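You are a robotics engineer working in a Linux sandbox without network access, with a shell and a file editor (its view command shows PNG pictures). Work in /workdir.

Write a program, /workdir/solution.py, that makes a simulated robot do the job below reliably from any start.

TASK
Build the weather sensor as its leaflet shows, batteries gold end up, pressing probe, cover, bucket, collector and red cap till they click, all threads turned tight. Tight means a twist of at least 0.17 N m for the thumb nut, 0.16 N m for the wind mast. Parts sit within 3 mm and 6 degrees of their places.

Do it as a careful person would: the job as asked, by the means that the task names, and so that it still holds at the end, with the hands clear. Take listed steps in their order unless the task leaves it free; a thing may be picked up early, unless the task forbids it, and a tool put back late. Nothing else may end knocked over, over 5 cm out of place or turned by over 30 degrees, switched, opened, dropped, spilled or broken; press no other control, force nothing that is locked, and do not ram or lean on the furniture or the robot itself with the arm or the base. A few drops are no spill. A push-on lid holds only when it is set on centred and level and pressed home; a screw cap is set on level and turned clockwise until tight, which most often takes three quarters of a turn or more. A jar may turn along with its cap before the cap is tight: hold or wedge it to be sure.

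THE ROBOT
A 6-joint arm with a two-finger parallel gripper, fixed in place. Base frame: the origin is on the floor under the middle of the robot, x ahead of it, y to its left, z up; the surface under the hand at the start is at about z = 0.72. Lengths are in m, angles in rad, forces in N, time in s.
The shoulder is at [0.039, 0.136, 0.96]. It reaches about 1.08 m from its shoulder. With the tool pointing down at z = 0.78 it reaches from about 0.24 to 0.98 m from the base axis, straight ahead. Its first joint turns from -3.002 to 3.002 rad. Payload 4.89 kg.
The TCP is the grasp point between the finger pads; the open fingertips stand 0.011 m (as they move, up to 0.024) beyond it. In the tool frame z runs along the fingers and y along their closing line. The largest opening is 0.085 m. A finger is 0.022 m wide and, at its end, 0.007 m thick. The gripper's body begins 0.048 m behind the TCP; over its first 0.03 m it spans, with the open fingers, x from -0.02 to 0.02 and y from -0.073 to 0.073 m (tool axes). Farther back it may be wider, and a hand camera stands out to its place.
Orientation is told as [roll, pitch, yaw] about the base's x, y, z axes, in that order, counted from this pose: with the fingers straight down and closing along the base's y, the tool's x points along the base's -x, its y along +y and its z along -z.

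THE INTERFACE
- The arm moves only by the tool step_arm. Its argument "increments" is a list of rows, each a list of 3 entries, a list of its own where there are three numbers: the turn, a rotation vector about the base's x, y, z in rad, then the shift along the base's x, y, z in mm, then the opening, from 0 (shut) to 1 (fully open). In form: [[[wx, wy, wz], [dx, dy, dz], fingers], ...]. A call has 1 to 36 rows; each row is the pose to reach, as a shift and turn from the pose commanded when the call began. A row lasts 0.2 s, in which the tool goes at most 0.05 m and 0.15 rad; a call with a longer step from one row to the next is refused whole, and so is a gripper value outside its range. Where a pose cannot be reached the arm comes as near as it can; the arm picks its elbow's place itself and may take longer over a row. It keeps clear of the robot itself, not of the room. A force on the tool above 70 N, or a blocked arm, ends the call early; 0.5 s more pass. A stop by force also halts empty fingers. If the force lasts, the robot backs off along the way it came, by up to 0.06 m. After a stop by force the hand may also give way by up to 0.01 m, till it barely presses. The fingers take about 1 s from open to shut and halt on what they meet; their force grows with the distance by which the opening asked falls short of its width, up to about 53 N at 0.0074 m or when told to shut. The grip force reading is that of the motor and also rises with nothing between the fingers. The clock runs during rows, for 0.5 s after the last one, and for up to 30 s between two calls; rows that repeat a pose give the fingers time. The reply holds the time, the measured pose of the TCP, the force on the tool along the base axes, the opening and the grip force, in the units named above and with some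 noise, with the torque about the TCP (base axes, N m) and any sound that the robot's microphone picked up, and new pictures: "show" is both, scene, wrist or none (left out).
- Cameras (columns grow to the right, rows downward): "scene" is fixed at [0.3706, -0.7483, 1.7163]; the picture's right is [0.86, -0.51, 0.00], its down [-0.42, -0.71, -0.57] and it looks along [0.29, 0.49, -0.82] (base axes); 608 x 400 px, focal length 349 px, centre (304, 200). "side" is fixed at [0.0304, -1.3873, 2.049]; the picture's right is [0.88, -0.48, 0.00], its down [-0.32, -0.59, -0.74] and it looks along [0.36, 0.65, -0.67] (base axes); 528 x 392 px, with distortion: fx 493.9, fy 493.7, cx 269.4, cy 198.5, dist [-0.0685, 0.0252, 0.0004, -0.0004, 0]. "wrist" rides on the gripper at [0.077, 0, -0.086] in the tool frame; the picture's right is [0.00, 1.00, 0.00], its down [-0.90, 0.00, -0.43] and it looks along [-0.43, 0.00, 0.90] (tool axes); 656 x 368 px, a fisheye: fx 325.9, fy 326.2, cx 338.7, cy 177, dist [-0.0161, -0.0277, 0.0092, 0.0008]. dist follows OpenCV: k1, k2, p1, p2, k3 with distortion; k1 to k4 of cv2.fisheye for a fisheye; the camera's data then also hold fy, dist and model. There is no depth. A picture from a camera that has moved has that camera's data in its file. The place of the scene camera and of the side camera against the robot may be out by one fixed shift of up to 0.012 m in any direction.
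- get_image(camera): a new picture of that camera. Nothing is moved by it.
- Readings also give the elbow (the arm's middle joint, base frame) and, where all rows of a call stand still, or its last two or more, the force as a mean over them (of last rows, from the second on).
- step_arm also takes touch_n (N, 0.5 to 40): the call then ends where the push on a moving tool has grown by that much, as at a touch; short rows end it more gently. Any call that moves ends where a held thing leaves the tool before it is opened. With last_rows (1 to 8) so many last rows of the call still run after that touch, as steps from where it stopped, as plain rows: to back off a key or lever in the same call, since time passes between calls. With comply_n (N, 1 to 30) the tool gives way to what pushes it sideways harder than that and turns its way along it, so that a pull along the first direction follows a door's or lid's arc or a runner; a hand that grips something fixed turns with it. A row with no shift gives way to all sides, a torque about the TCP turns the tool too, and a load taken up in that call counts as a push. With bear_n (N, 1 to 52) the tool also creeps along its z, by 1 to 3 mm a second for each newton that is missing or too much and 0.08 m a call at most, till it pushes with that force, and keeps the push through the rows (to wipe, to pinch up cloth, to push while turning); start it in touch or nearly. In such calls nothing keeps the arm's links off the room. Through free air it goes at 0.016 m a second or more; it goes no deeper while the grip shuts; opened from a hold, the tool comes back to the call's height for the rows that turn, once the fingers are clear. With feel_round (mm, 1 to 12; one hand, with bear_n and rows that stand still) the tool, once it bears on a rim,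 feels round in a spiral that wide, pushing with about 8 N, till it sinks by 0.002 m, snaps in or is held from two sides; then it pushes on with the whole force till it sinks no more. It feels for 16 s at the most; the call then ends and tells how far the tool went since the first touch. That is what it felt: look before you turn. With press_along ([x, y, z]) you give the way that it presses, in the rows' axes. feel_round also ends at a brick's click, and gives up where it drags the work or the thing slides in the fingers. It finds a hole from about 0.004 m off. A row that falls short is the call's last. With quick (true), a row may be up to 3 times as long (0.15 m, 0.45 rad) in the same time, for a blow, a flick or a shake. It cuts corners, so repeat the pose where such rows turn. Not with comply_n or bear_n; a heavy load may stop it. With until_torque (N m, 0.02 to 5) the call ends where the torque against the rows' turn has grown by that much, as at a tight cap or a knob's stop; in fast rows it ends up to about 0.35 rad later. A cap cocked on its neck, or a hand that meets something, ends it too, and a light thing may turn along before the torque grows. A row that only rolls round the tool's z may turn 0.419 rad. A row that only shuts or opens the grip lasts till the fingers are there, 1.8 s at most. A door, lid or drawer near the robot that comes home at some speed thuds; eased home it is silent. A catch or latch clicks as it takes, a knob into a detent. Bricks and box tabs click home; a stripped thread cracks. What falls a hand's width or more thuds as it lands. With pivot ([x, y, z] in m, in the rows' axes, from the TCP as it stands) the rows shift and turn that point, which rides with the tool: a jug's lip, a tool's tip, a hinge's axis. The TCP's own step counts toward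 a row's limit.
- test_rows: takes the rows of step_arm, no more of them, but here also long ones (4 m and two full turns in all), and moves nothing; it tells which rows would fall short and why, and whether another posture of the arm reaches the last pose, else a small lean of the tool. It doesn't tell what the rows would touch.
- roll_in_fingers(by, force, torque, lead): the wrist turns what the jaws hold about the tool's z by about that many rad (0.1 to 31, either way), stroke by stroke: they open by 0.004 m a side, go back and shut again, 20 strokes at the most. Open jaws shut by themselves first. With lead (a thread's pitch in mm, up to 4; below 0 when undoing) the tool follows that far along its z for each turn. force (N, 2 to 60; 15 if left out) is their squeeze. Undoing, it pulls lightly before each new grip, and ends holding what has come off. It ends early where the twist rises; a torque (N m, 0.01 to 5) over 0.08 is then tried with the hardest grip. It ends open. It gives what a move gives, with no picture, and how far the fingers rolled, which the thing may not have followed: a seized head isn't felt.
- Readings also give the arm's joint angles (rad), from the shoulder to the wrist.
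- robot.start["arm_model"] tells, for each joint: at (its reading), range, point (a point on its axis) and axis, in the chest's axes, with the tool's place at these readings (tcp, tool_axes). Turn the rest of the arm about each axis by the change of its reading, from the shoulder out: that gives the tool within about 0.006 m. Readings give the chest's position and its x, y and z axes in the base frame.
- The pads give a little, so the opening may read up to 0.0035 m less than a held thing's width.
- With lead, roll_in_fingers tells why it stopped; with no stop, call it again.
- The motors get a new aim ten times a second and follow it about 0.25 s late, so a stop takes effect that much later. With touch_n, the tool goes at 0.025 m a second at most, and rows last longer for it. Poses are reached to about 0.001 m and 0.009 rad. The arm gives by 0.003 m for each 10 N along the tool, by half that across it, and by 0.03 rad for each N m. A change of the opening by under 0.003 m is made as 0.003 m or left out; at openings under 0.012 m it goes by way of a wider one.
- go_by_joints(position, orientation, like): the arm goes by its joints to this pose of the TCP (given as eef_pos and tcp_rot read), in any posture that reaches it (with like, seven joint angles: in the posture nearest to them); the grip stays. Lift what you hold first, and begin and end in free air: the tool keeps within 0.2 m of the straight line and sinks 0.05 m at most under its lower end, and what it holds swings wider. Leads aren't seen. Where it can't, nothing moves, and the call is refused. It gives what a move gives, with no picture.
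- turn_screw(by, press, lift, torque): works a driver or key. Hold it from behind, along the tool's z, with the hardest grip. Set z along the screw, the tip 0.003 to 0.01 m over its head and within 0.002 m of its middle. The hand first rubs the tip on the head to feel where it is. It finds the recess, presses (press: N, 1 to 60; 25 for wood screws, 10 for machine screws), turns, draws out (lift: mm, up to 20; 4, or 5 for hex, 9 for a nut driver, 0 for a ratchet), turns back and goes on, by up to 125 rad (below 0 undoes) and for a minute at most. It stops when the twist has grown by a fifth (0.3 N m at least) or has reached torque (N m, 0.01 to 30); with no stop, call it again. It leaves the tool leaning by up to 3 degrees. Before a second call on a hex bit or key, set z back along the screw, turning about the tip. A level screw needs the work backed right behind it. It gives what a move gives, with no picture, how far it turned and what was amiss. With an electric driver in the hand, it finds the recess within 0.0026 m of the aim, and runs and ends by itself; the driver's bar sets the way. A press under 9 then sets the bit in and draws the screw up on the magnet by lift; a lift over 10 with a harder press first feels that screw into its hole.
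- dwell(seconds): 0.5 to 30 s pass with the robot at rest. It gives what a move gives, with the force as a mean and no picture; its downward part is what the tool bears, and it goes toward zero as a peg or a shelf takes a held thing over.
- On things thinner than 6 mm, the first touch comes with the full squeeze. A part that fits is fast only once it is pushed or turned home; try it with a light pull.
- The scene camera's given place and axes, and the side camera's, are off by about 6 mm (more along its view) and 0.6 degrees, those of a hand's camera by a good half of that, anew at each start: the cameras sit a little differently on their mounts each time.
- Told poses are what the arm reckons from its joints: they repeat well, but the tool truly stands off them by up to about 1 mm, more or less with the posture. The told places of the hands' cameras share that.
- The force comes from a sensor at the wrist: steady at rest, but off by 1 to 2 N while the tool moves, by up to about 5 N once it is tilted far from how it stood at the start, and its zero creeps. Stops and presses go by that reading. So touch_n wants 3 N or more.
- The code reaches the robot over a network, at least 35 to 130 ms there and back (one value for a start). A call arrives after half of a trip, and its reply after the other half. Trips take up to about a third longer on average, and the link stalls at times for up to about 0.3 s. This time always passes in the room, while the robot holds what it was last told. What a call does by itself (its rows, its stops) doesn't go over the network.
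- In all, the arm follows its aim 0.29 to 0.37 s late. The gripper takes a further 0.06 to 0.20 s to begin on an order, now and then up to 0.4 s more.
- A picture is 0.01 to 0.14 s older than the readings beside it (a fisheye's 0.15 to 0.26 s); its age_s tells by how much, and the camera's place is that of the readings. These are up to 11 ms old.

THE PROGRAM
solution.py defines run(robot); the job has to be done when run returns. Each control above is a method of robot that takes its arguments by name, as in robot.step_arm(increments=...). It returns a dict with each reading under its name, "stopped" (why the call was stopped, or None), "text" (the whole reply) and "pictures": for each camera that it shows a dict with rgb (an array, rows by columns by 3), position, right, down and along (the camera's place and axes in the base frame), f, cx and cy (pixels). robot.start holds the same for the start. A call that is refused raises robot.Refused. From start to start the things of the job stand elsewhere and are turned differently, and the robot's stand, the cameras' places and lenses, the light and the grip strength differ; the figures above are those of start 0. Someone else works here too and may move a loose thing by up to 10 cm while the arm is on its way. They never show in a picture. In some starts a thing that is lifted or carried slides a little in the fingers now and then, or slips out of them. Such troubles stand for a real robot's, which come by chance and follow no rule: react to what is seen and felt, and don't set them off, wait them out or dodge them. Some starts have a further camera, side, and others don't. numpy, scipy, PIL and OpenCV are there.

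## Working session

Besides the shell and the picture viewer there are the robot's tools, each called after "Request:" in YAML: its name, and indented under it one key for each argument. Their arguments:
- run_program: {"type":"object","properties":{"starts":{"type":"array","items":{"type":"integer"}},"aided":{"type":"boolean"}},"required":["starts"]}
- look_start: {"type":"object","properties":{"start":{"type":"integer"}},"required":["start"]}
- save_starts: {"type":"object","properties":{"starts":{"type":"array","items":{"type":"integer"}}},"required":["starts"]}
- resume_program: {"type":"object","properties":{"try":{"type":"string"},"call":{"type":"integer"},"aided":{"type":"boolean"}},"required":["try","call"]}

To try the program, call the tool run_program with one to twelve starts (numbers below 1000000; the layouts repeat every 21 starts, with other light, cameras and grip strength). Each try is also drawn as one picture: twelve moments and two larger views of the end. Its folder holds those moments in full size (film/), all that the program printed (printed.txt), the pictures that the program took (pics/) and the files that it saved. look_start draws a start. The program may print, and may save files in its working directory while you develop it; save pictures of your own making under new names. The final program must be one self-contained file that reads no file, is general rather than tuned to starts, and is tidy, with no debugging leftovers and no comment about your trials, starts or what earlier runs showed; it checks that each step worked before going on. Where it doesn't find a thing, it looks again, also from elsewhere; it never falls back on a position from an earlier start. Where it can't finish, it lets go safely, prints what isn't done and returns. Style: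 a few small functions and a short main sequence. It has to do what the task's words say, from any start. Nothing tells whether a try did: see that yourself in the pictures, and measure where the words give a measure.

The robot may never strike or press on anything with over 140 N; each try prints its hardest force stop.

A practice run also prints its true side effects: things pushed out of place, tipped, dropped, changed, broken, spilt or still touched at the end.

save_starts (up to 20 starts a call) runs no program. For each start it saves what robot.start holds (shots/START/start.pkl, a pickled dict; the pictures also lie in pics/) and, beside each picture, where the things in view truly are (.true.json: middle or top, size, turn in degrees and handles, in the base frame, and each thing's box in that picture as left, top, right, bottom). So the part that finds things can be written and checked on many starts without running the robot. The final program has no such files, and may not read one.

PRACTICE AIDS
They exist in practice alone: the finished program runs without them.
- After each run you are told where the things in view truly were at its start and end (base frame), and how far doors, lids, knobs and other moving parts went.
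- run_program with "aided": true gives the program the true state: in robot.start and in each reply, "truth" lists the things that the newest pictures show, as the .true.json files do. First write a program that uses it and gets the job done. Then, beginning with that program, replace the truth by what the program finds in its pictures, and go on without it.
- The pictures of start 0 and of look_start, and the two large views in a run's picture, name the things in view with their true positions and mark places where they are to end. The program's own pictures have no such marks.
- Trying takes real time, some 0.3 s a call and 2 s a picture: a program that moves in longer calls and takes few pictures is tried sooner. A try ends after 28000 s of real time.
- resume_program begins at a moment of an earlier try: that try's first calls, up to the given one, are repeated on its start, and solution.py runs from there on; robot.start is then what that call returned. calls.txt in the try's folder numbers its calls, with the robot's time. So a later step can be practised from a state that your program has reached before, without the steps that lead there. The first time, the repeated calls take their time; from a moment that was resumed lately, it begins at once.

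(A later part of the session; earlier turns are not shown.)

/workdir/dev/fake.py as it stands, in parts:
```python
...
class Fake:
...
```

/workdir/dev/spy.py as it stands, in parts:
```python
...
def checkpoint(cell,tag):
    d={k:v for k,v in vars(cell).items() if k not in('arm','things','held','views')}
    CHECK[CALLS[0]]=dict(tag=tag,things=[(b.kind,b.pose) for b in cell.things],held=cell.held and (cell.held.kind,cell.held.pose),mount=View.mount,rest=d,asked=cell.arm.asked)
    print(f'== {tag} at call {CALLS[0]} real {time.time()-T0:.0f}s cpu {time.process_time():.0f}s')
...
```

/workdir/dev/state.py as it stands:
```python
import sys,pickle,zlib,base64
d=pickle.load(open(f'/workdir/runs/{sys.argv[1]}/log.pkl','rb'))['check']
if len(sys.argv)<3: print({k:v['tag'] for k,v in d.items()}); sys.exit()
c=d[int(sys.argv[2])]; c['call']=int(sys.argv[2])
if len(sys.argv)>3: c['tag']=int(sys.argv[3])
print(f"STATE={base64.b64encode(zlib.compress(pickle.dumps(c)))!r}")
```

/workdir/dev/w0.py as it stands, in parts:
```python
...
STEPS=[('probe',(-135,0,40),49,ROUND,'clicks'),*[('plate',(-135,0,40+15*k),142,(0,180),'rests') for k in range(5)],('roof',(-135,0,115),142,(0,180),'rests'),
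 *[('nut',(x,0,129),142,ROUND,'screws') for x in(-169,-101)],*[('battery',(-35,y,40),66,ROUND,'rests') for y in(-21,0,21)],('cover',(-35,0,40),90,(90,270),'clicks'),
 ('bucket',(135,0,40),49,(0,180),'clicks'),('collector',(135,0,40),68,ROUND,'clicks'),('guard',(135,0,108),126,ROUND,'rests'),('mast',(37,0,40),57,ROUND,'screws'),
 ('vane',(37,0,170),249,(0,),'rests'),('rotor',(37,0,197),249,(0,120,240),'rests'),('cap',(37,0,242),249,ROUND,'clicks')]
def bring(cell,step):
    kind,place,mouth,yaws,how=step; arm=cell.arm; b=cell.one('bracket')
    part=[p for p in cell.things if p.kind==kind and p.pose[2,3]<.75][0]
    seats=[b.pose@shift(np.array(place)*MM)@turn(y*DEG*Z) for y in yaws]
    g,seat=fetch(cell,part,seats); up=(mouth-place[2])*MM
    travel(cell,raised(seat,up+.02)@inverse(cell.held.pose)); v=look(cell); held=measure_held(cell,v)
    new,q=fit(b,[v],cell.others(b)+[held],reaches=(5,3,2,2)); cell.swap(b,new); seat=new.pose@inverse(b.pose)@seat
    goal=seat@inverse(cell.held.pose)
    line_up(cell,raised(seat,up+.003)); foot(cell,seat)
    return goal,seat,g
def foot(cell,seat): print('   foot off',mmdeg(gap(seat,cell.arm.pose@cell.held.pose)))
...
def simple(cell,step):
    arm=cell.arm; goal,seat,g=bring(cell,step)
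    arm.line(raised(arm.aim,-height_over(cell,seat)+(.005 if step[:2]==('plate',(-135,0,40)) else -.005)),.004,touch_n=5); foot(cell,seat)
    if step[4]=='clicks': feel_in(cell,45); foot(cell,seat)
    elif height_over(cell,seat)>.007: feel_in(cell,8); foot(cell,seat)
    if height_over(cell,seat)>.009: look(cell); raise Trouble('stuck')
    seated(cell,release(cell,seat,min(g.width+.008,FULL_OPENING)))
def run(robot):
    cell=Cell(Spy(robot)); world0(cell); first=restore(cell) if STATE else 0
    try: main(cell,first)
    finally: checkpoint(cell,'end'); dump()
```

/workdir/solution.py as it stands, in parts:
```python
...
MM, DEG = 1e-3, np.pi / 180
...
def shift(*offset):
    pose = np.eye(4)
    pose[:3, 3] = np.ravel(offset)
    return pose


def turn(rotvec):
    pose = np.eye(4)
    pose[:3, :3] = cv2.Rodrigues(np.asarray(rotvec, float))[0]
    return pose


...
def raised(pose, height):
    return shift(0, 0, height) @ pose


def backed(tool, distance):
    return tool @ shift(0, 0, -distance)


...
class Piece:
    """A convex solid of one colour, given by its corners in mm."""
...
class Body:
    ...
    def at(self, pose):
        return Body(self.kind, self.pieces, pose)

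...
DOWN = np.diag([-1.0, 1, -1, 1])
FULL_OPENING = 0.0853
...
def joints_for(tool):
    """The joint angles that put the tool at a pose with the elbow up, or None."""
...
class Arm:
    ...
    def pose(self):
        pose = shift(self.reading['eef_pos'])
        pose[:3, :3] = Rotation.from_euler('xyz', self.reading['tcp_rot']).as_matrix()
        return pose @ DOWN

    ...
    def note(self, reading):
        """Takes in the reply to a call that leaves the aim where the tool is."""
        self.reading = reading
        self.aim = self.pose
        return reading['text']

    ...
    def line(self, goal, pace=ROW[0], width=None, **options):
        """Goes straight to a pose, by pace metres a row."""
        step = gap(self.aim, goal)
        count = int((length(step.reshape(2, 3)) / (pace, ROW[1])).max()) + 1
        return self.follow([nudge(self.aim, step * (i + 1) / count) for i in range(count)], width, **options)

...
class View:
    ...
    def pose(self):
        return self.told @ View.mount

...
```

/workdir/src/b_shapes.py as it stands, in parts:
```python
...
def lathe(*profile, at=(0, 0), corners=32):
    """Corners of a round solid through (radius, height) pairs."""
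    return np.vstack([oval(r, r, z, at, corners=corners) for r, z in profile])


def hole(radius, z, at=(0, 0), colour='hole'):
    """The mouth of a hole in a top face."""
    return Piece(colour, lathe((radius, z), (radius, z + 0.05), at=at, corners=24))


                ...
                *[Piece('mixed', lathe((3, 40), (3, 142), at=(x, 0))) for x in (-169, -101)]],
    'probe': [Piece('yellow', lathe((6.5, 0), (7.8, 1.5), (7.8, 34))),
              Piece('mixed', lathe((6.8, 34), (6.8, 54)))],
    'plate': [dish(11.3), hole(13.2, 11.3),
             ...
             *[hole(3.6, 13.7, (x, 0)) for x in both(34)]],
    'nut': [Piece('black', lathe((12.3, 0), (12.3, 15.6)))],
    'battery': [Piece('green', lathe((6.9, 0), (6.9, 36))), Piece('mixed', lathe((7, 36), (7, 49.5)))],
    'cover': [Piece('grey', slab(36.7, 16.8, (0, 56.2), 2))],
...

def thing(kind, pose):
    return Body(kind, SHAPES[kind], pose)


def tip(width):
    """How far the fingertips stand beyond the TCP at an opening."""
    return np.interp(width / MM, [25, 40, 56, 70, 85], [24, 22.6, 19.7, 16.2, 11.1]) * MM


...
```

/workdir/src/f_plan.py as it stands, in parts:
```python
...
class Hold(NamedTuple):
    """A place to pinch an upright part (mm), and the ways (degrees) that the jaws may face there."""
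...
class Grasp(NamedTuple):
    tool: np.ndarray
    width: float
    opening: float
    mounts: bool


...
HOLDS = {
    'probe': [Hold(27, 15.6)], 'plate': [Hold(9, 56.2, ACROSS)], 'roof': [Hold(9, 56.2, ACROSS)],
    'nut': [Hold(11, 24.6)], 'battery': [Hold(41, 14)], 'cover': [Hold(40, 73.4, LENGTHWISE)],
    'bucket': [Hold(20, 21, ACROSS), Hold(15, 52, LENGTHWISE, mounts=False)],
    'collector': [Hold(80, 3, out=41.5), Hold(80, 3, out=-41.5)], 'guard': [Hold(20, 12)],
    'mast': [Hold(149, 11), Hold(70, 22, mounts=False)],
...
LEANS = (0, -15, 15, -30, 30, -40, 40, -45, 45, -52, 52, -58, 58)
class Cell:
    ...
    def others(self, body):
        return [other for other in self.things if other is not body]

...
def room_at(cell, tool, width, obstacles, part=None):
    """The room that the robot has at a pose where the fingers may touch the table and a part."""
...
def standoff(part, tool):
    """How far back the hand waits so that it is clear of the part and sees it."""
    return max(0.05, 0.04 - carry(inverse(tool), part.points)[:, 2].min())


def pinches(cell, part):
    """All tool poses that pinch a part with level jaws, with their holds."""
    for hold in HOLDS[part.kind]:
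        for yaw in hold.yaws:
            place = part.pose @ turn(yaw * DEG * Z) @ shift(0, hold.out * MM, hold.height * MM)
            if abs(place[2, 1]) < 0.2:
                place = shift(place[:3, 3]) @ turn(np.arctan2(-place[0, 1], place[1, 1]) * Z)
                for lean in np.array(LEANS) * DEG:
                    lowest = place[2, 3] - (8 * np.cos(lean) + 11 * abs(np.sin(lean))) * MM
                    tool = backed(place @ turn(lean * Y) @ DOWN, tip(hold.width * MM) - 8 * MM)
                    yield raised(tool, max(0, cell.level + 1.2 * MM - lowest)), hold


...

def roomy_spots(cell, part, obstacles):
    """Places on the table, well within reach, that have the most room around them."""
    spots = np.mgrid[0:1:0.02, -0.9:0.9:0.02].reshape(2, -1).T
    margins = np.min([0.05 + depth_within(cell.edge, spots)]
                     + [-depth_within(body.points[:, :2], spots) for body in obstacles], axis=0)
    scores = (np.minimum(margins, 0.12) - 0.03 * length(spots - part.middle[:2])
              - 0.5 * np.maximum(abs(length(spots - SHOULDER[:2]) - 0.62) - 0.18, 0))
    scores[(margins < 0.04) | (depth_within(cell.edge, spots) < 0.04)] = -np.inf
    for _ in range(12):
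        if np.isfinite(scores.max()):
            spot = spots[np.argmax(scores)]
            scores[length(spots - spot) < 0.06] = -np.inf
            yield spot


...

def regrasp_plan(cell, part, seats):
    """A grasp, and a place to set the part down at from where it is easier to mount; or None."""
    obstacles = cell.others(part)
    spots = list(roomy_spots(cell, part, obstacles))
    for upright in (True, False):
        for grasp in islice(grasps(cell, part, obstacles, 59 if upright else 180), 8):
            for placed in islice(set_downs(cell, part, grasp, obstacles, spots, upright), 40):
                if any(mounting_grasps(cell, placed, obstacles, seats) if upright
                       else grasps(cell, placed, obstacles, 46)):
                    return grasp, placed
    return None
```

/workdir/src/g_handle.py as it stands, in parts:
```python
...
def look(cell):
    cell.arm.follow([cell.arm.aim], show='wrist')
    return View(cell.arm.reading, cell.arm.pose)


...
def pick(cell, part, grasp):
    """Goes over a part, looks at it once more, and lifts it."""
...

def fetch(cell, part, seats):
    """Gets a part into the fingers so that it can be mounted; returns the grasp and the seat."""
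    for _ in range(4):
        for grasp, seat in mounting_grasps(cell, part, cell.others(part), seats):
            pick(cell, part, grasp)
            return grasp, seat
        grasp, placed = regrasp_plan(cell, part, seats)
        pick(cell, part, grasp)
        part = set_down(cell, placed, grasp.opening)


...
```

View /workdir/v/a.png

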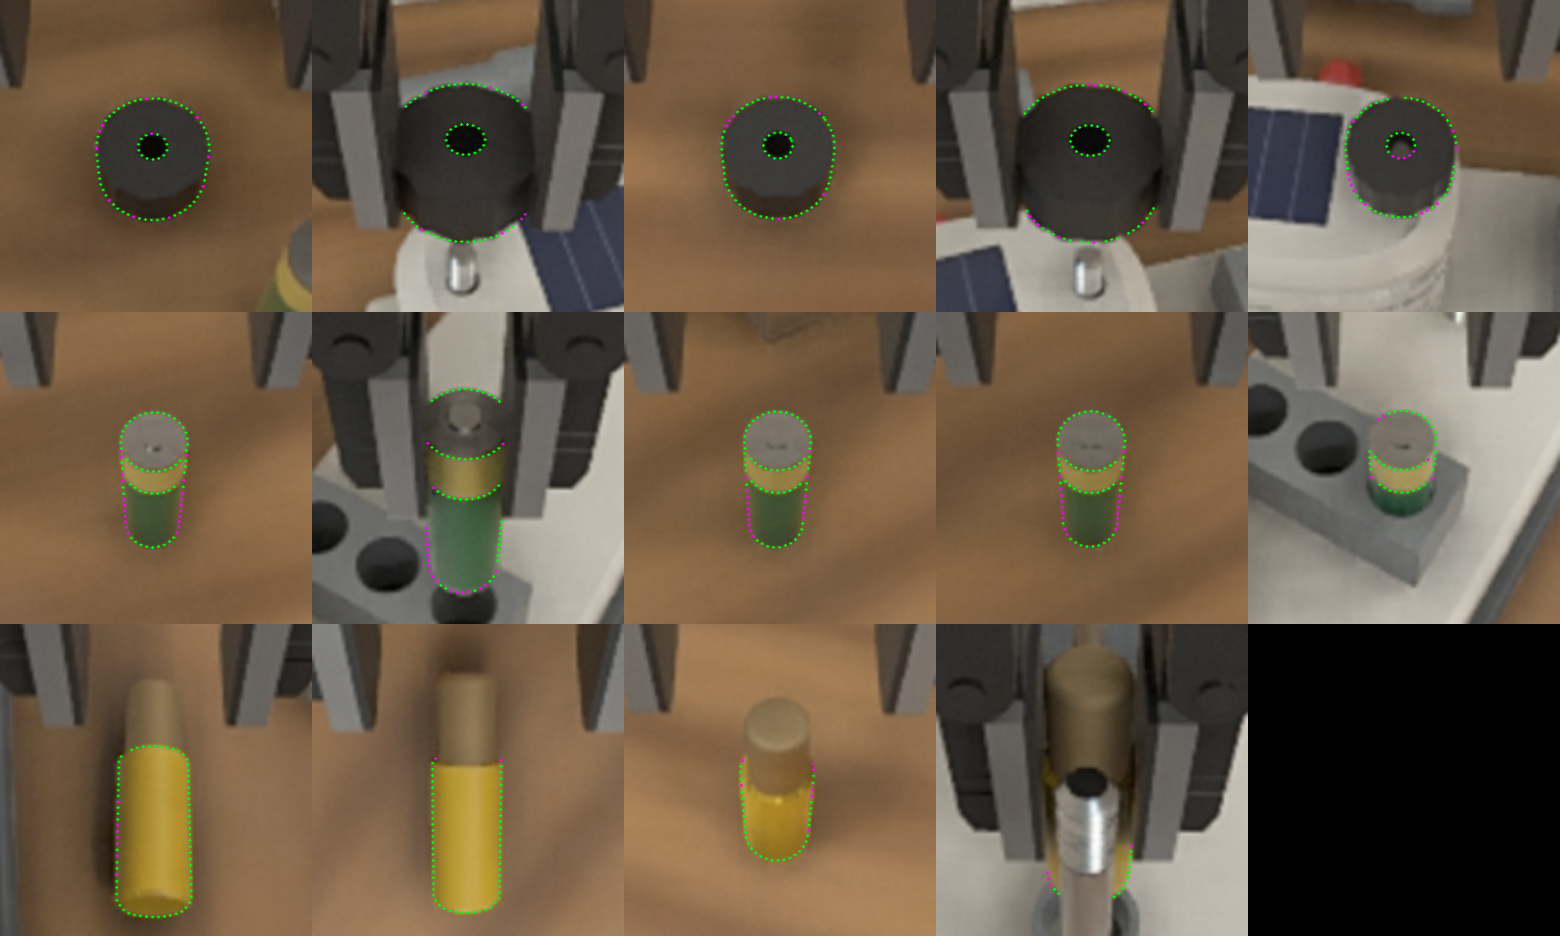

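```bash
cd /workdir && python - <<'E'
s=open('src/b_shapes.py').read()
s=s.replace("""'nut': [Piece('black', lathe((12.3, 0), (12.3, 15.6)))],""","""'nut': [Piece('black', lathe((8, 0), (12.3, 3.1), (12.3, 15.2))), hole(3.1, 15.2)],""")
s=s.replace("""[Piece('green', lathe((6.9, 0), (6.9, 36))), Piece('mixed', lathe((7, 36), (7, 49.5)))],""","""[Piece('green', lathe((6, 0), (7, 1.8), (7, 36.4))),
                Piece('yellow', lathe((7.1, 36.4), (7.1, 47.9))), hole(7.1, 47.9, colour='grey')],""")
s=s.replace("lathe((6.5, 0), (7.8, 1.5), (7.8, 34))","lathe((6.6, 0), (7.9, 1.7), (7.9, 34.2))").replace("lathe((6.8, 34), (6.8, 54))","lathe((6.8, 34.2), (6.8, 54))")
s=s.replace('''def thing(kind, pose):''','''# The turn in degrees after which a part looks the same again; round parts are tried every 15.
PERIODS = dict(plate=180, roof=180, cover=180, bucket=180, block=180, rotor=120, vane=360, bracket=360, leaflet=360)


def thing(kind, pose):''')
open('src/b_shapes.py','w').write(s)
s=open('src/f_plan.py').read()
s=s.replace('''    tool: np.ndarray
    width: float
    opening: float
    mounts: bool
''','''    tool: np.ndarray
    hold: Hold
    yaw: int
    opening: float = 0.0
''')
a=s.index('def pinches'); b=s.index('def roomy_spots')
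s=s[:a]+'''def pinches(cell, part, slant):
    """The grasps with level jaws that are within reach and at most slant degrees off the part's axis."""
    for hold in HOLDS[part.kind]:
        for yaw in hold.yaws:
            place = part.pose @ turn(yaw * DEG * Z) @ shift(0, hold.out * MM, hold.height * MM)
            facing = shift(place[:3, 3]) @ turn(np.arctan2(-place[0, 1], place[1, 1]) * Z)
            for lean in np.array(LEANS if abs(place[2, 1]) < 0.2 else ()) * DEG:
                if place[:3, 2] @ facing[:3, :3] @ (np.sin(lean), 0, np.cos(lean)) >= np.cos(slant * DEG) - 1e-6:
                    lowest = place[2, 3] - (8 * np.cos(lean) + 11 * abs(np.sin(lean))) * MM
                    tool = backed(facing @ turn(lean * Y) @ DOWN, tip(hold.width * MM) - 8 * MM)
                    tool = raised(tool, max(0, cell.level + 1.2 * MM - lowest))
                    if joints_for(tool) is not None:
                        yield Grasp(tool, hold, yaw)


def awkwardness(grasp):
    joints = joints_for(grasp.tool)
    return 6 * np.arccos(min(1, -grasp.tool[2, 2])) + 0.25 * abs(joints[5]) + 5 * max(0, 0.4 - joints[2])


def grasps(cell, part, obstacles, slant=180):
    """The pinches for which the arm has room, the best first."""
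    options = sorted(pinches(cell, part, slant), key=awkwardness)
    for (slack, margin), grasp in product(((20, 5 * MM), (8, 1.5 * MM)), options):
        opening = min((grasp.hold.width + slack) * MM, FULL_OPENING)
        if all(room_at(cell, backed(grasp.tool, back), opening, obstacles, part) > margin
               for back in np.linspace(0, standoff(part, grasp.tool), 3)):
            yield grasp._replace(opening=opening)


def mounting_ways(cell, seated):
    """The grasps from straight above that leave the most room with a part on its seat."""
    def merit(grasp):
        room = room_at(cell, raised(grasp.tool, 3 * MM), (grasp.hold.width + 8) * MM, cell.things)
        return min(room, 10 * MM) - 2 * MM * awkwardness(grasp)

    ways = [(merit(grasp), grasp) for grasp in pinches(cell, seated, 5) if grasp.hold.mounts]
    ways.sort(key=lambda way: -way[0])
    return [grasp for score, grasp in ways if score > ways[0][0] - 2 * MM]


def mounting_grasps(cell, part, obstacles, ways):
    """The grasps on a part that suit one of the mounting ways, and the part's turn on its seat then."""
    for grasp, way in ((grasp, way) for grasp in grasps(cell, part, obstacles, 5) for way in ways):
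        if way.hold == grasp.hold and (way.yaw - grasp.yaw) % PERIODS.get(part.kind, 15) == 0:
            yield grasp, turn((way.yaw - grasp.yaw) * DEG * Z)


'''+s[b:]
s=s.replace("def regrasp_plan(cell, part, seats):","def regrasp_plan(cell, part, ways):").replace("mounting_grasps(cell, placed, obstacles, seats)","mounting_grasps(cell, placed, obstacles, ways)")
s=s.replace("'battery': [Hold(41, 14)]","'battery': [Hold(42, 14)]").replace("Hold(27, 15.6)","Hold(27, 15.9)").replace("Hold(11, 24.6)","Hold(11, 25)")
open('src/f_plan.py','w').write(s)
s=open('src/g_handle.py').read()
s=s.replace('''def fetch(cell, part, seats):''','''def fetch(cell, part, seat):''').replace('''    for _ in range(4):
        for grasp, seat in mounting_grasps(cell, part, cell.others(part), seats):
            pick(cell, part, grasp)
            return grasp, seat
        grasp, placed = regrasp_plan(cell, part, seats)''','''    ways = mounting_ways(cell, part.at(seat))
    for _ in range(4):
        for grasp, twist in mounting_grasps(cell, part, cell.others(part), ways):
            pick(cell, part, grasp)
            return grasp, seat @ twist
        grasp, placed = regrasp_plan(cell, part, ways)''')
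open('src/g_handle.py','w').write(s)
s=open('dev/w0.py').read()
s=s.replace("seats=[b.pose@shift(np.array(place)*MM)@turn(y*DEG*Z) for y in yaws]","seats=b.pose@shift(np.array(place)*MM)@turn(yaws[0]*DEG*Z)").replace("g.width+.008","g.hold.width*MM+.008").replace("for y in(-21,0,21)","for y in(0,-21,21)")
open('dev/w0.py','w').write(s)
E
cat > dev/m8.py <<'E'
def main(cell,first):
    arm=cell.arm
    for i,step in list(enumerate(STEPS))[first:]:
        checkpoint(cell,i)
        if step[4]!='screws': simple(cell,step); continue
        goal,seat,g=bring(cell,step)
        arm.line(raised(arm.aim,-.025),.002,touch_n=4); foot(cell,seat); look(cell); checkpoint(cell,'screw')
        arm.note(arm.robot.roll_in_fingers(by=6.3,force=15,torque=.25,lead=1.5)); arm.asked=arm.width; look(cell)
        return
E
python dev/state.py 011_start0 172 > dev/st.py; ./build.sh solution.py dev/spy.py dev/w0.py dev/m8.py dev/st.py
cat > dev/dry.py <<'E'
import sys; sys.path.insert(0,'/workdir')
import solution as L, fake
f=fake.Fake(L)
L.fit=lambda b,*a,**k:(b,1.0)
L.feel_in=lambda *a:''
L.run(f); print(f.n,f.rows)
E
cd dev; time python dry.py 2>&1 | grep -E "==|Trouble|Error|File|release|pick<fetch \{" | cut -c1-150
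```

```text
== 9 at call 172 real 0s cpu 0s
  #176 pick<fetch {'touch_n': 6} t=6 (585.3,-8.0,58.0) F=[0.0, 0.0, 0.0] Tz=0.0 w=34.0 g=0
  #183 release<simple  t=16 (754.9,-165.5,93.0) F=[0.0, 0.0, 0.0] Tz=0.0 w=22.0 g=0
  #184 release<simple  t=17 (754.9,-165.5,143.0) F=[0.0, 0.0, 0.0] Tz=0.0 w=22.0 g=0
== 10 at call 185 real 0s cpu 1s
  #189 pick<fetch {'touch_n': 6} t=24 (576.0,-188.0,58.0) F=[0.0, 0.0, 0.0] Tz=0.0 w=34.0 g=0
  #196 release<simple  t=33 (733.9,-165.5,93.0) F=[0.0, 0.0, 0.0] Tz=0.0 w=22.0 g=0
  #197 release<simple  t=34 (733.9,-165.5,143.0) F=[0.0, 0.0, 0.0] Tz=0.0 w=22.0 g=0
== 11 at call 198 real 1s cpu 1s
  #202 pick<fetch {'touch_n': 6} t=41 (624.0,-525.0,58.0) F=[0.0, 0.0, 0.0] Tz=0.0 w=34.0 g=0
  #209 release<simple  t=51 (775.9,-165.4,93.0) F=[0.0, 0.0, 0.0] Tz=0.0 w=22.0 g=0
  #210 release<simple  t=53 (775.9,-165.4,143.0) F=[0.0, 0.0, 0.0] Tz=0.0 w=22.0 g=0
== 12 at call 211 real 1s cpu 1s
  #215 pick<fetch {'touch_n': 6} t=60 (611.5,-450.4,22.2) F=[0.0, 0.0, 0.0] Tz=0.0 w=85.3 g=0
  #221 release<set_down  t=71 (578.2,-105.1,40.5) F=[0.0, 0.0, 0.0] Tz=0.0 w=85.3 g=0
  #222 release<set_down  t=72 (563.0,-146.8,77.8) F=[0.0, 0.0, 0.0] Tz=0.0 w=85.3 g=0
  #226 pick<fetch {'touch_n': 6} t=79 (580.0,-100.0,47.0) F=[0.0, 0.0, 0.0] Tz=0.0 w=85.3 g=0
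  #233 release<simple  t=90 (754.9,-165.5,82.0) F=[0.0, 0.0, 0.0] Tz=0.0 w=81.4 g=0
  #234 release<simple  t=91 (754.9,-165.5,136.2) F=[0.0, 0.0, 0.0] Tz=0.0 w=81.4 g=0
== 13 at call 235 real 2s cpu 2s
  #239 pick<fetch {'touch_n': 6} t=99 (555.5,-385.0,23.9) F=[0.0, 0.0, 0.0] Tz=0.0 w=72.0 g=0
  #245 release<set_down  t=110 (575.4,-112.6,19.0) F=[0.0, 0.0, 0.0] Tz=0.0 w=72.0 g=0
  #246 release<set_down  t=112 (562.3,-148.6,51.1) F=[0.0, 0.0, 0.0] Tz=0.0 w=72.0 g=0
  #250 pick<fetch {'touch_n': 6} t=119 (580.0,-100.0,36.0) F=[0.0, 0.0, 0.0] Tz=0.0 w=41.0 g=0
  #257 release<simple  t=129 (755.2,-335.5,71.0) F=[0.0, 0.0, 0.0] Tz=0.0 w=29.0 g=0
  #258 release<simple  t=130 (755.2,-335.5,121.0) F=[0.0, 0.0, 0.0] Tz=0.0 w=29.0 g=0
== 14 at call 259 real 2s cpu 3s
  #263 pick<fetch {'touch_n': 6} t=137 (738.4,-513.3,96.0) F=[0.0, 0.0, 0.0] Tz=0.0 w=23.0 g=0
  #270 release<simple  t=146 (725.9,-364.8,131.0) F=[0.0, 0.0, 0.0] Tz=0.0 w=11.0 g=0
  #271 release<simple  t=147 (725.9,-364.8,181.0) F=[0.0, 0.0, 0.0] Tz=0.0 w=11.0 g=0
== 15 at call 272 real 3s cpu 3s
  #276 pick<fetch {'touch_n': 6} t=154 (654.0,-627.9,36.0) F=[0.0, 0.0, 0.0] Tz=0.0 w=32.0 g=0
  #283 release<simple  t=164 (755.2,-335.5,139.0) F=[0.0, 0.0, 0.0] Tz=0.0 w=20.0 g=0
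  #284 release<simple  t=166 (755.2,-335.5,189.0) F=[0.0, 0.0, 0.0] Tz=0.0 w=20.0 g=0
== 16 at call 285 real 3s cpu 3s
  #289 pick<fetch {'touch_n': 6} t=174 (909.2,43.3,26.7) F=[0.0, 0.0, 0.0] Tz=0.0 w=31.0 g=0
  #295 release<set_down  t=187 (842.9,103.6,154.8) F=[0.0, 0.0, 0.0] Tz=0.0 w=31.0 g=0
  #296 release<set_down  t=188 (851.5,55.0,193.6) F=[0.0, 0.0, 0.0] Tz=0.0 w=31.0 g=0
  #300 pick<fetch {'touch_n': 6} t=197 (840.0,120.0,165.0) F=[0.0, 0.0, 0.0] Tz=0.0 w=19.0 g=0
== screw at call 307 real 4s cpu 4s
== end at call 307 real 4s cpu 4s
  File "/workdir/dev/dry.py", line 6, in <module>
  File "/workdir/solution.py", line 912, in run
  File "/workdir/solution.py", line 921, in main
  File "/workdir/solution.py", line 841, in call
AttributeError: 'Fake' object has no attribute 'roll_in_fingers'
real	0m4.509s
user	0m4.308s
sys	0m0.367s
```

```bash
cd /workdir && wc -l src/*.py dev/*.py && cat src/a_geometry.py src/b_shapes.py
```

```text
   159 src/a_geometry.py
   122 src/b_shapes.py
   105 src/c_arm.py
   139 src/d_camera.py
   207 src/f_plan.py
    89 src/g_handle.py
    44 dev/base.py
    85 dev/dimfit.py
    42 dev/dims.py
     6 dev/dry.py
    33 dev/e2.py
    33 dev/e3.py
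    80 dev/e4.py
    26 dev/f1.py
    58 dev/f2.py
    18 dev/fake.py
   807 dev/lib.py
    11 dev/m4.py
    11 dev/m5.py
    27 dev/m6.py
    22 dev/m7.py
     9 dev/m8.py
    21 dev/showlog.py
    52 dev/spy.py
     1 dev/st.py
     6 dev/state.py
    10 dev/t1.py
    13 dev/t2.py
    23 dev/viz.py
    40 dev/w0.py
  2299 total
"""Builds the weather sensor of the leaflet.

Every thing is modelled as a few convex pieces. The models serve to find the things in the wrist
camera's pictures, to measure their poses from their outlines, and to keep the arm clear of them.
"""
from functools import cache, cached_property
from itertools import islice, product
from typing import NamedTuple

import cv2
import numpy as np
from scipy.spatial import ConvexHull
from scipy.spatial.transform import Rotation

MM, DEG = 1e-3, np.pi / 180
X, Y, Z = np.eye(3)


class Trouble(Exception):
    """A step that did not work out."""


# ---------------------------------------------------------------- poses (4 x 4 matrices, metres)

def shift(*offset):
    pose = np.eye(4)
    pose[:3, 3] = np.ravel(offset)
    return pose


def turn(rotvec):
    pose = np.eye(4)
    pose[:3, :3] = cv2.Rodrigues(np.asarray(rotvec, float))[0]
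    return pose


def inverse(pose):
    return np.linalg.inv(pose)


def carry(pose, points):
    return points @ pose[:3, :3].T + pose[:3, 3]


def nudge(pose, step):
    """The pose shifted by step[:3] and turned about its own origin by step[3:], in base axes."""
    moved = turn(step[3:]) @ pose
    moved[:3, 3] = pose[:3, 3] + step[:3]
    return moved


def gap(start, end):
    """The step that nudges start to end."""
    rotvec = Rotation.from_matrix(end[:3, :3] @ start[:3, :3].T).as_rotvec()
    return np.r_[end[:3, 3] - start[:3, 3], rotvec]


def length(vectors):
    return np.linalg.norm(vectors, axis=-1)


def unit(vectors):
    return vectors / (length(vectors)[..., None] + 1e-12)


def depth_within(corners, spots):
    """How far spots of the plane lie within the convex hull of some corners (below 0: outside)."""
    hull = cv2.convexHull(np.float32(corners))
    return np.array([cv2.pointPolygonTest(hull, spot, True) for spot in spots.tolist()])


def raised(pose, height):
    return shift(0, 0, height) @ pose


def backed(tool, distance):
    return tool @ shift(0, 0, -distance)


# ---------------------------------------------------------------- solids

class Piece:
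    """A convex solid of one colour, given by its corners in mm."""

    def __init__(self, colour, *corners):
        self.colour = colour
        self.points = np.vstack(corners) * MM
        self.planes = np.unique(ConvexHull(self.points).equations.round(7), axis=0)
        self.middle = (self.points.min(0) + self.points.max(0)) / 2
        self.radius = length(self.points - self.middle).max()

    def entry(self, origin, rays):
        """How far each ray goes till it enters the piece (inf where it misses)."""
        depth = np.full(len(rays), np.inf)
        to = self.middle - origin
        near = np.flatnonzero(to @ to - np.maximum(rays @ to, 0) ** 2 < self.radius ** 2)
        if len(near):
            slope = rays[near] @ self.planes[:, :3].T + 1e-12
            cross = -(self.planes @ np.r_[origin, 1]) / slope
            enter = np.where(slope < 0, cross, 0).max(1)
            leave = np.where(slope > 0, cross, np.inf).min(1)
            depth[near] = np.where(enter < leave, enter, np.inf)
        return depth


class Body:
    """A shape (a list of pieces) at a pose."""

    def __init__(self, kind, pieces, pose):
        self.kind, self.pieces, self.pose = kind, pieces, pose

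    def at(self, pose):
        return Body(self.kind, self.pieces, pose)

    @cached_property
    def corners(self):
        return [carry(self.pose, piece.points) for piece in self.pieces]

    @cached_property
    def points(self):
        return np.vstack(self.corners)

    @cached_property
    def middle(self):
        return carry(self.pose, np.mean([piece.middle for piece in self.pieces], axis=0))

    @cached_property
    def solids(self):
        back = inverse(self.pose)
        return [(corners, piece.planes @ back) for corners, piece in zip(self.corners, self.pieces)]

    @cached_property
    def bounds(self):
        return np.array([(corners.min(0), corners.max(0)) for corners in self.corners])


def first_hit(origin, rays, bodies):
    """For each ray the number of the first piece on its way, among all pieces (-1 for none)."""
    depth, number, count = np.full(len(rays), np.inf), np.full(len(rays), -1), 0
    for body in bodies:
        start, along = carry(inverse(body.pose), origin), rays @ body.pose[:3, :3]
        for piece in body.pieces:
            entry = piece.entry(start, along)
            closer = entry < depth
            depth[closer], number[closer] = entry[closer], count
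            count += 1
    return number


def clearance(these, those, enough=0.02):
    """A lower bound of the distance between two groups of bodies, up to what is enough."""
    def beyond(a, b):
        return ((a[0] @ b[1][:, :3].T).min(0) + b[1][:, 3]).max()

    a, b = (np.vstack([body.bounds for body in group]) for group in (these, those))
    apart = np.maximum(a[:, None, 0] - b[None, :, 1], b[None, :, 0] - a[:, None, 1]).max(2)
    a, b = ([solid for body in group for solid in body.solids] for group in (these, those))
    return min([enough] + [max(apart[i, j], beyond(a[i], b[j]), beyond(b[j], a[i]))
                           for i, j in np.argwhere(apart < enough)])


# ---------------------------------------------------------------- shapes (mm, upright, foot at 0)

def oval(a, b, z, at=(0, 0), power=2.0, corners=40):
    angle = np.arange(corners) * 2 * np.pi / corners
    c, s = np.cos(angle), np.sin(angle)
    return np.c_[at[0] + a * np.sign(c) * abs(c) ** (2 / power),
                 at[1] + b * np.sign(s) * abs(s) ** (2 / power), np.full(corners, z)]


def lathe(*profile, at=(0, 0), corners=32):
    """Corners of a round solid through (radius, height) pairs."""
    return np.vstack([oval(r, r, z, at, corners=corners) for r, z in profile])


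def hole(radius, z, at=(0, 0), colour='hole'):
    """The mouth of a hole in a top face."""
    return Piece(colour, lathe((radius, z), (radius, z + 0.05), at=at, corners=24))


def both(value):
    return -value, value


def box(xs, ys, zs):
    return np.array(list(product(xs, ys, zs)), float)


def slab(x, y, zs, rounding):
    """Corners of a box with rounded edges."""
    core = box(both(x - rounding), both(y - rounding), (zs[0] + rounding, zs[1] - rounding))
    outward = np.sign(core - core.mean(0))[:, None] * unit(box((0, 1), (0, 1), (0, 1))[1:])
    return (core[:, None] + rounding * outward).reshape(-1, 3)


def dish(top):
    return Piece('white', oval(48, 28.1, 0, power=2.77), oval(48, 28.1, 6.7, power=2.77),
                 oval(43.7, 23.8, top, power=2.77))


def rotor_arm(angle):
    cup = lathe(*[(14.8 * np.cos(a), 14.8 * np.sin(a)) for a in (0, .4, .8, 1.2, 1.5)], corners=16)
    cup = carry(shift(50, 2.7, 17.3) @ turn(90 * DEG * X), cup)
    return [Piece('black', carry(turn(angle * Z), corners))
            for corners in (box((0, 37), both(1.6), (15.7, 18.9)), cup)]


SHAPES = {
    'bracket': [Piece('grey', slab(195.1, 55.1, (1.7, 14.6), 3.8)),
                Piece('white', slab(190, 48, (6.6, 39.8), 4.2)),
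                Piece('grey', lathe((11.9, 40), (11.9, 48), at=(-135, 0))),
                Piece('grey', box((-48, -22), both(32.9), (40, 65.4))),
                *[hole(7.7, 65.4, (-35, y)) for y in (-21, 0, 21)],
                Piece('grey', lathe((39.2, 40), (39.2, 45), (36.8, 48.8), at=(134.8, 0))),
                hole(33, 48.8, (134.8, 0), 'mixed'),
                Piece('mixed', lathe((5, 40), (5, 57), at=(37, 0))),
                *[Piece('mixed', lathe((3, 40), (3, 142), at=(x, 0))) for x in (-169, -101)]],
    'probe': [Piece('yellow', lathe((6.6, 0), (7.9, 1.7), (7.9, 34.2))),
              Piece('mixed', lathe((6.8, 34.2), (6.8, 54)))],
    'plate': [dish(11.3), hole(13.2, 11.3),
              *[Piece('white', lathe((6.5, 11.3), (6.5, 14.8), at=(x, 0))) for x in both(34)],
              *[hole(3.6, 14.8, (x, 0)) for x in both(34)]],
    'roof': [dish(13.7), Piece('navy', box(both(17.8), both(14.8), (13.7, 13.8))),
             *[hole(3.6, 13.7, (x, 0)) for x in both(34)]],
    'nut': [Piece('black', lathe((8, 0), (12.3, 3.1), (12.3, 15.2))), hole(3.1, 15.2)],
    'battery': [Piece('green', lathe((6, 0), (7, 1.8), (7, 36.4))),
                Piece('yellow', lathe((7.1, 36.4), (7.1, 47.9))), hole(7.1, 47.9, colour='grey')],
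    'cover': [Piece('grey', slab(36.7, 16.8, (0, 56.2), 2))],
    'bucket': [Piece('blue', box(both(26), both(10.5), (0, 15.1)), box([0], both(10.5), [27.1]))],
    'collector': [Piece('white', lathe((43.1, 0), (42.9, 85.3), corners=56))],
    'guard': [Piece('black', lathe((38.8, 0), (38.8, 2.2))), Piece('black', lathe((6, 2.2), (6, 27)))],
    'mast': [Piece('grey', lathe((15, 0), (15, 21.8), (11, 28.5))),
             Piece('grey', lathe((11, 28.5), (11, 130))),
             Piece('mixed', lathe((5.5, 130), (5.5, 157))), Piece('mixed', lathe((3, 157), (3, 209)))],
    'vane': [Piece('black', lathe((10.9, 0), (10.9, 25.4))), hole(6.2, 25.4),
             Piece('black', box((-34.5, 42), both(2), (9, 15.8))),
             Piece('yellow', carry(shift(0, 0, 12.4) @ turn(90 * DEG * Y),
                                   lathe((6.6, -34.5), (6.6, -52.4), (0.5, -68.5)))),
             Piece('red', box([42], both(1.5), (9.4, 15.4)), box((56, 83.6), both(1.5), (0.7, 24.1)))],
    'rotor': [Piece('black', lathe((10.6, 0), (10.6, 43.6))), hole(3.6, 43.6),
              *[piece for third in range(3) for piece in rotor_arm(120 * DEG * third)]],
    'cap': [Piece('red', lathe((8.8, 0), (8.8, 13), (3.9, 18.2)))],
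    'block': [Piece('mixed', box(both(60), both(16.5), (0, 18))), *[hole(8, 18, (x, 0)) for x in (-43, 0, 43)]],
    'leaflet': [Piece('white', box(both(195), [0], [0]), box(both(195), [150], [0, 285]))],
    'table': [Piece('wood', box(both(2000), both(2000), (-50, 0)))],
    'stand': [Piece('black', box((-140, 165), (-225, 145), (0, 805)))],
}


# The turn in degrees after which a part looks the same again; round parts are tried every 15.
PERIODS = dict(plate=180, roof=180, cover=180, bucket=180, block=180, rotor=120, vane=360, bracket=360, leaflet=360)


def thing(kind, pose):
    return Body(kind, SHAPES[kind], pose)


def tip(width):
    """How far the fingertips stand beyond the TCP at an opening."""
    return np.interp(width / MM, [25, 40, 56, 70, 85], [24, 22.6, 19.7, 16.2, 11.1]) * MM


@cache
def hand_shape(width):
    """The gripper in the tool frame at an opening in mm: fingers, links, body and camera."""
    def ys(side, inner, outer):
        return side * (width / 2 + inner), side * (width / 2 + outer)

    end = tip(width * MM) / MM
    return [*[Piece('hand', box(both(11), ys(side, 0, 7), [end]),
                    box(both(11), ys(side, 0, 14), (end - 16, end - 40))) for side in both(1)],
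            *[Piece('hand', box(both(20), ys(side, 2, 31), (end - 58, end - 43)),
                    box(both(20), (side * 5, side * (63 + width / 8)), (-97, -70))) for side in both(1)],
            Piece('hand', box(both(20), both(38), (-80, -48))),
            Piece('hand', lathe((42, -295), (42, -110), (38, -78), corners=16)),
            Piece('hand', box((-62, 0), both(20), (-125, -78))),
            Piece('hand', box((64, 96), both(16), (-116, -88)), box([40], both(10), (-150, -120)))]


def hand(tool, width, pieces=slice(None)):
    return Body('hand', hand_shape(round(width / MM))[pieces], tool)
```

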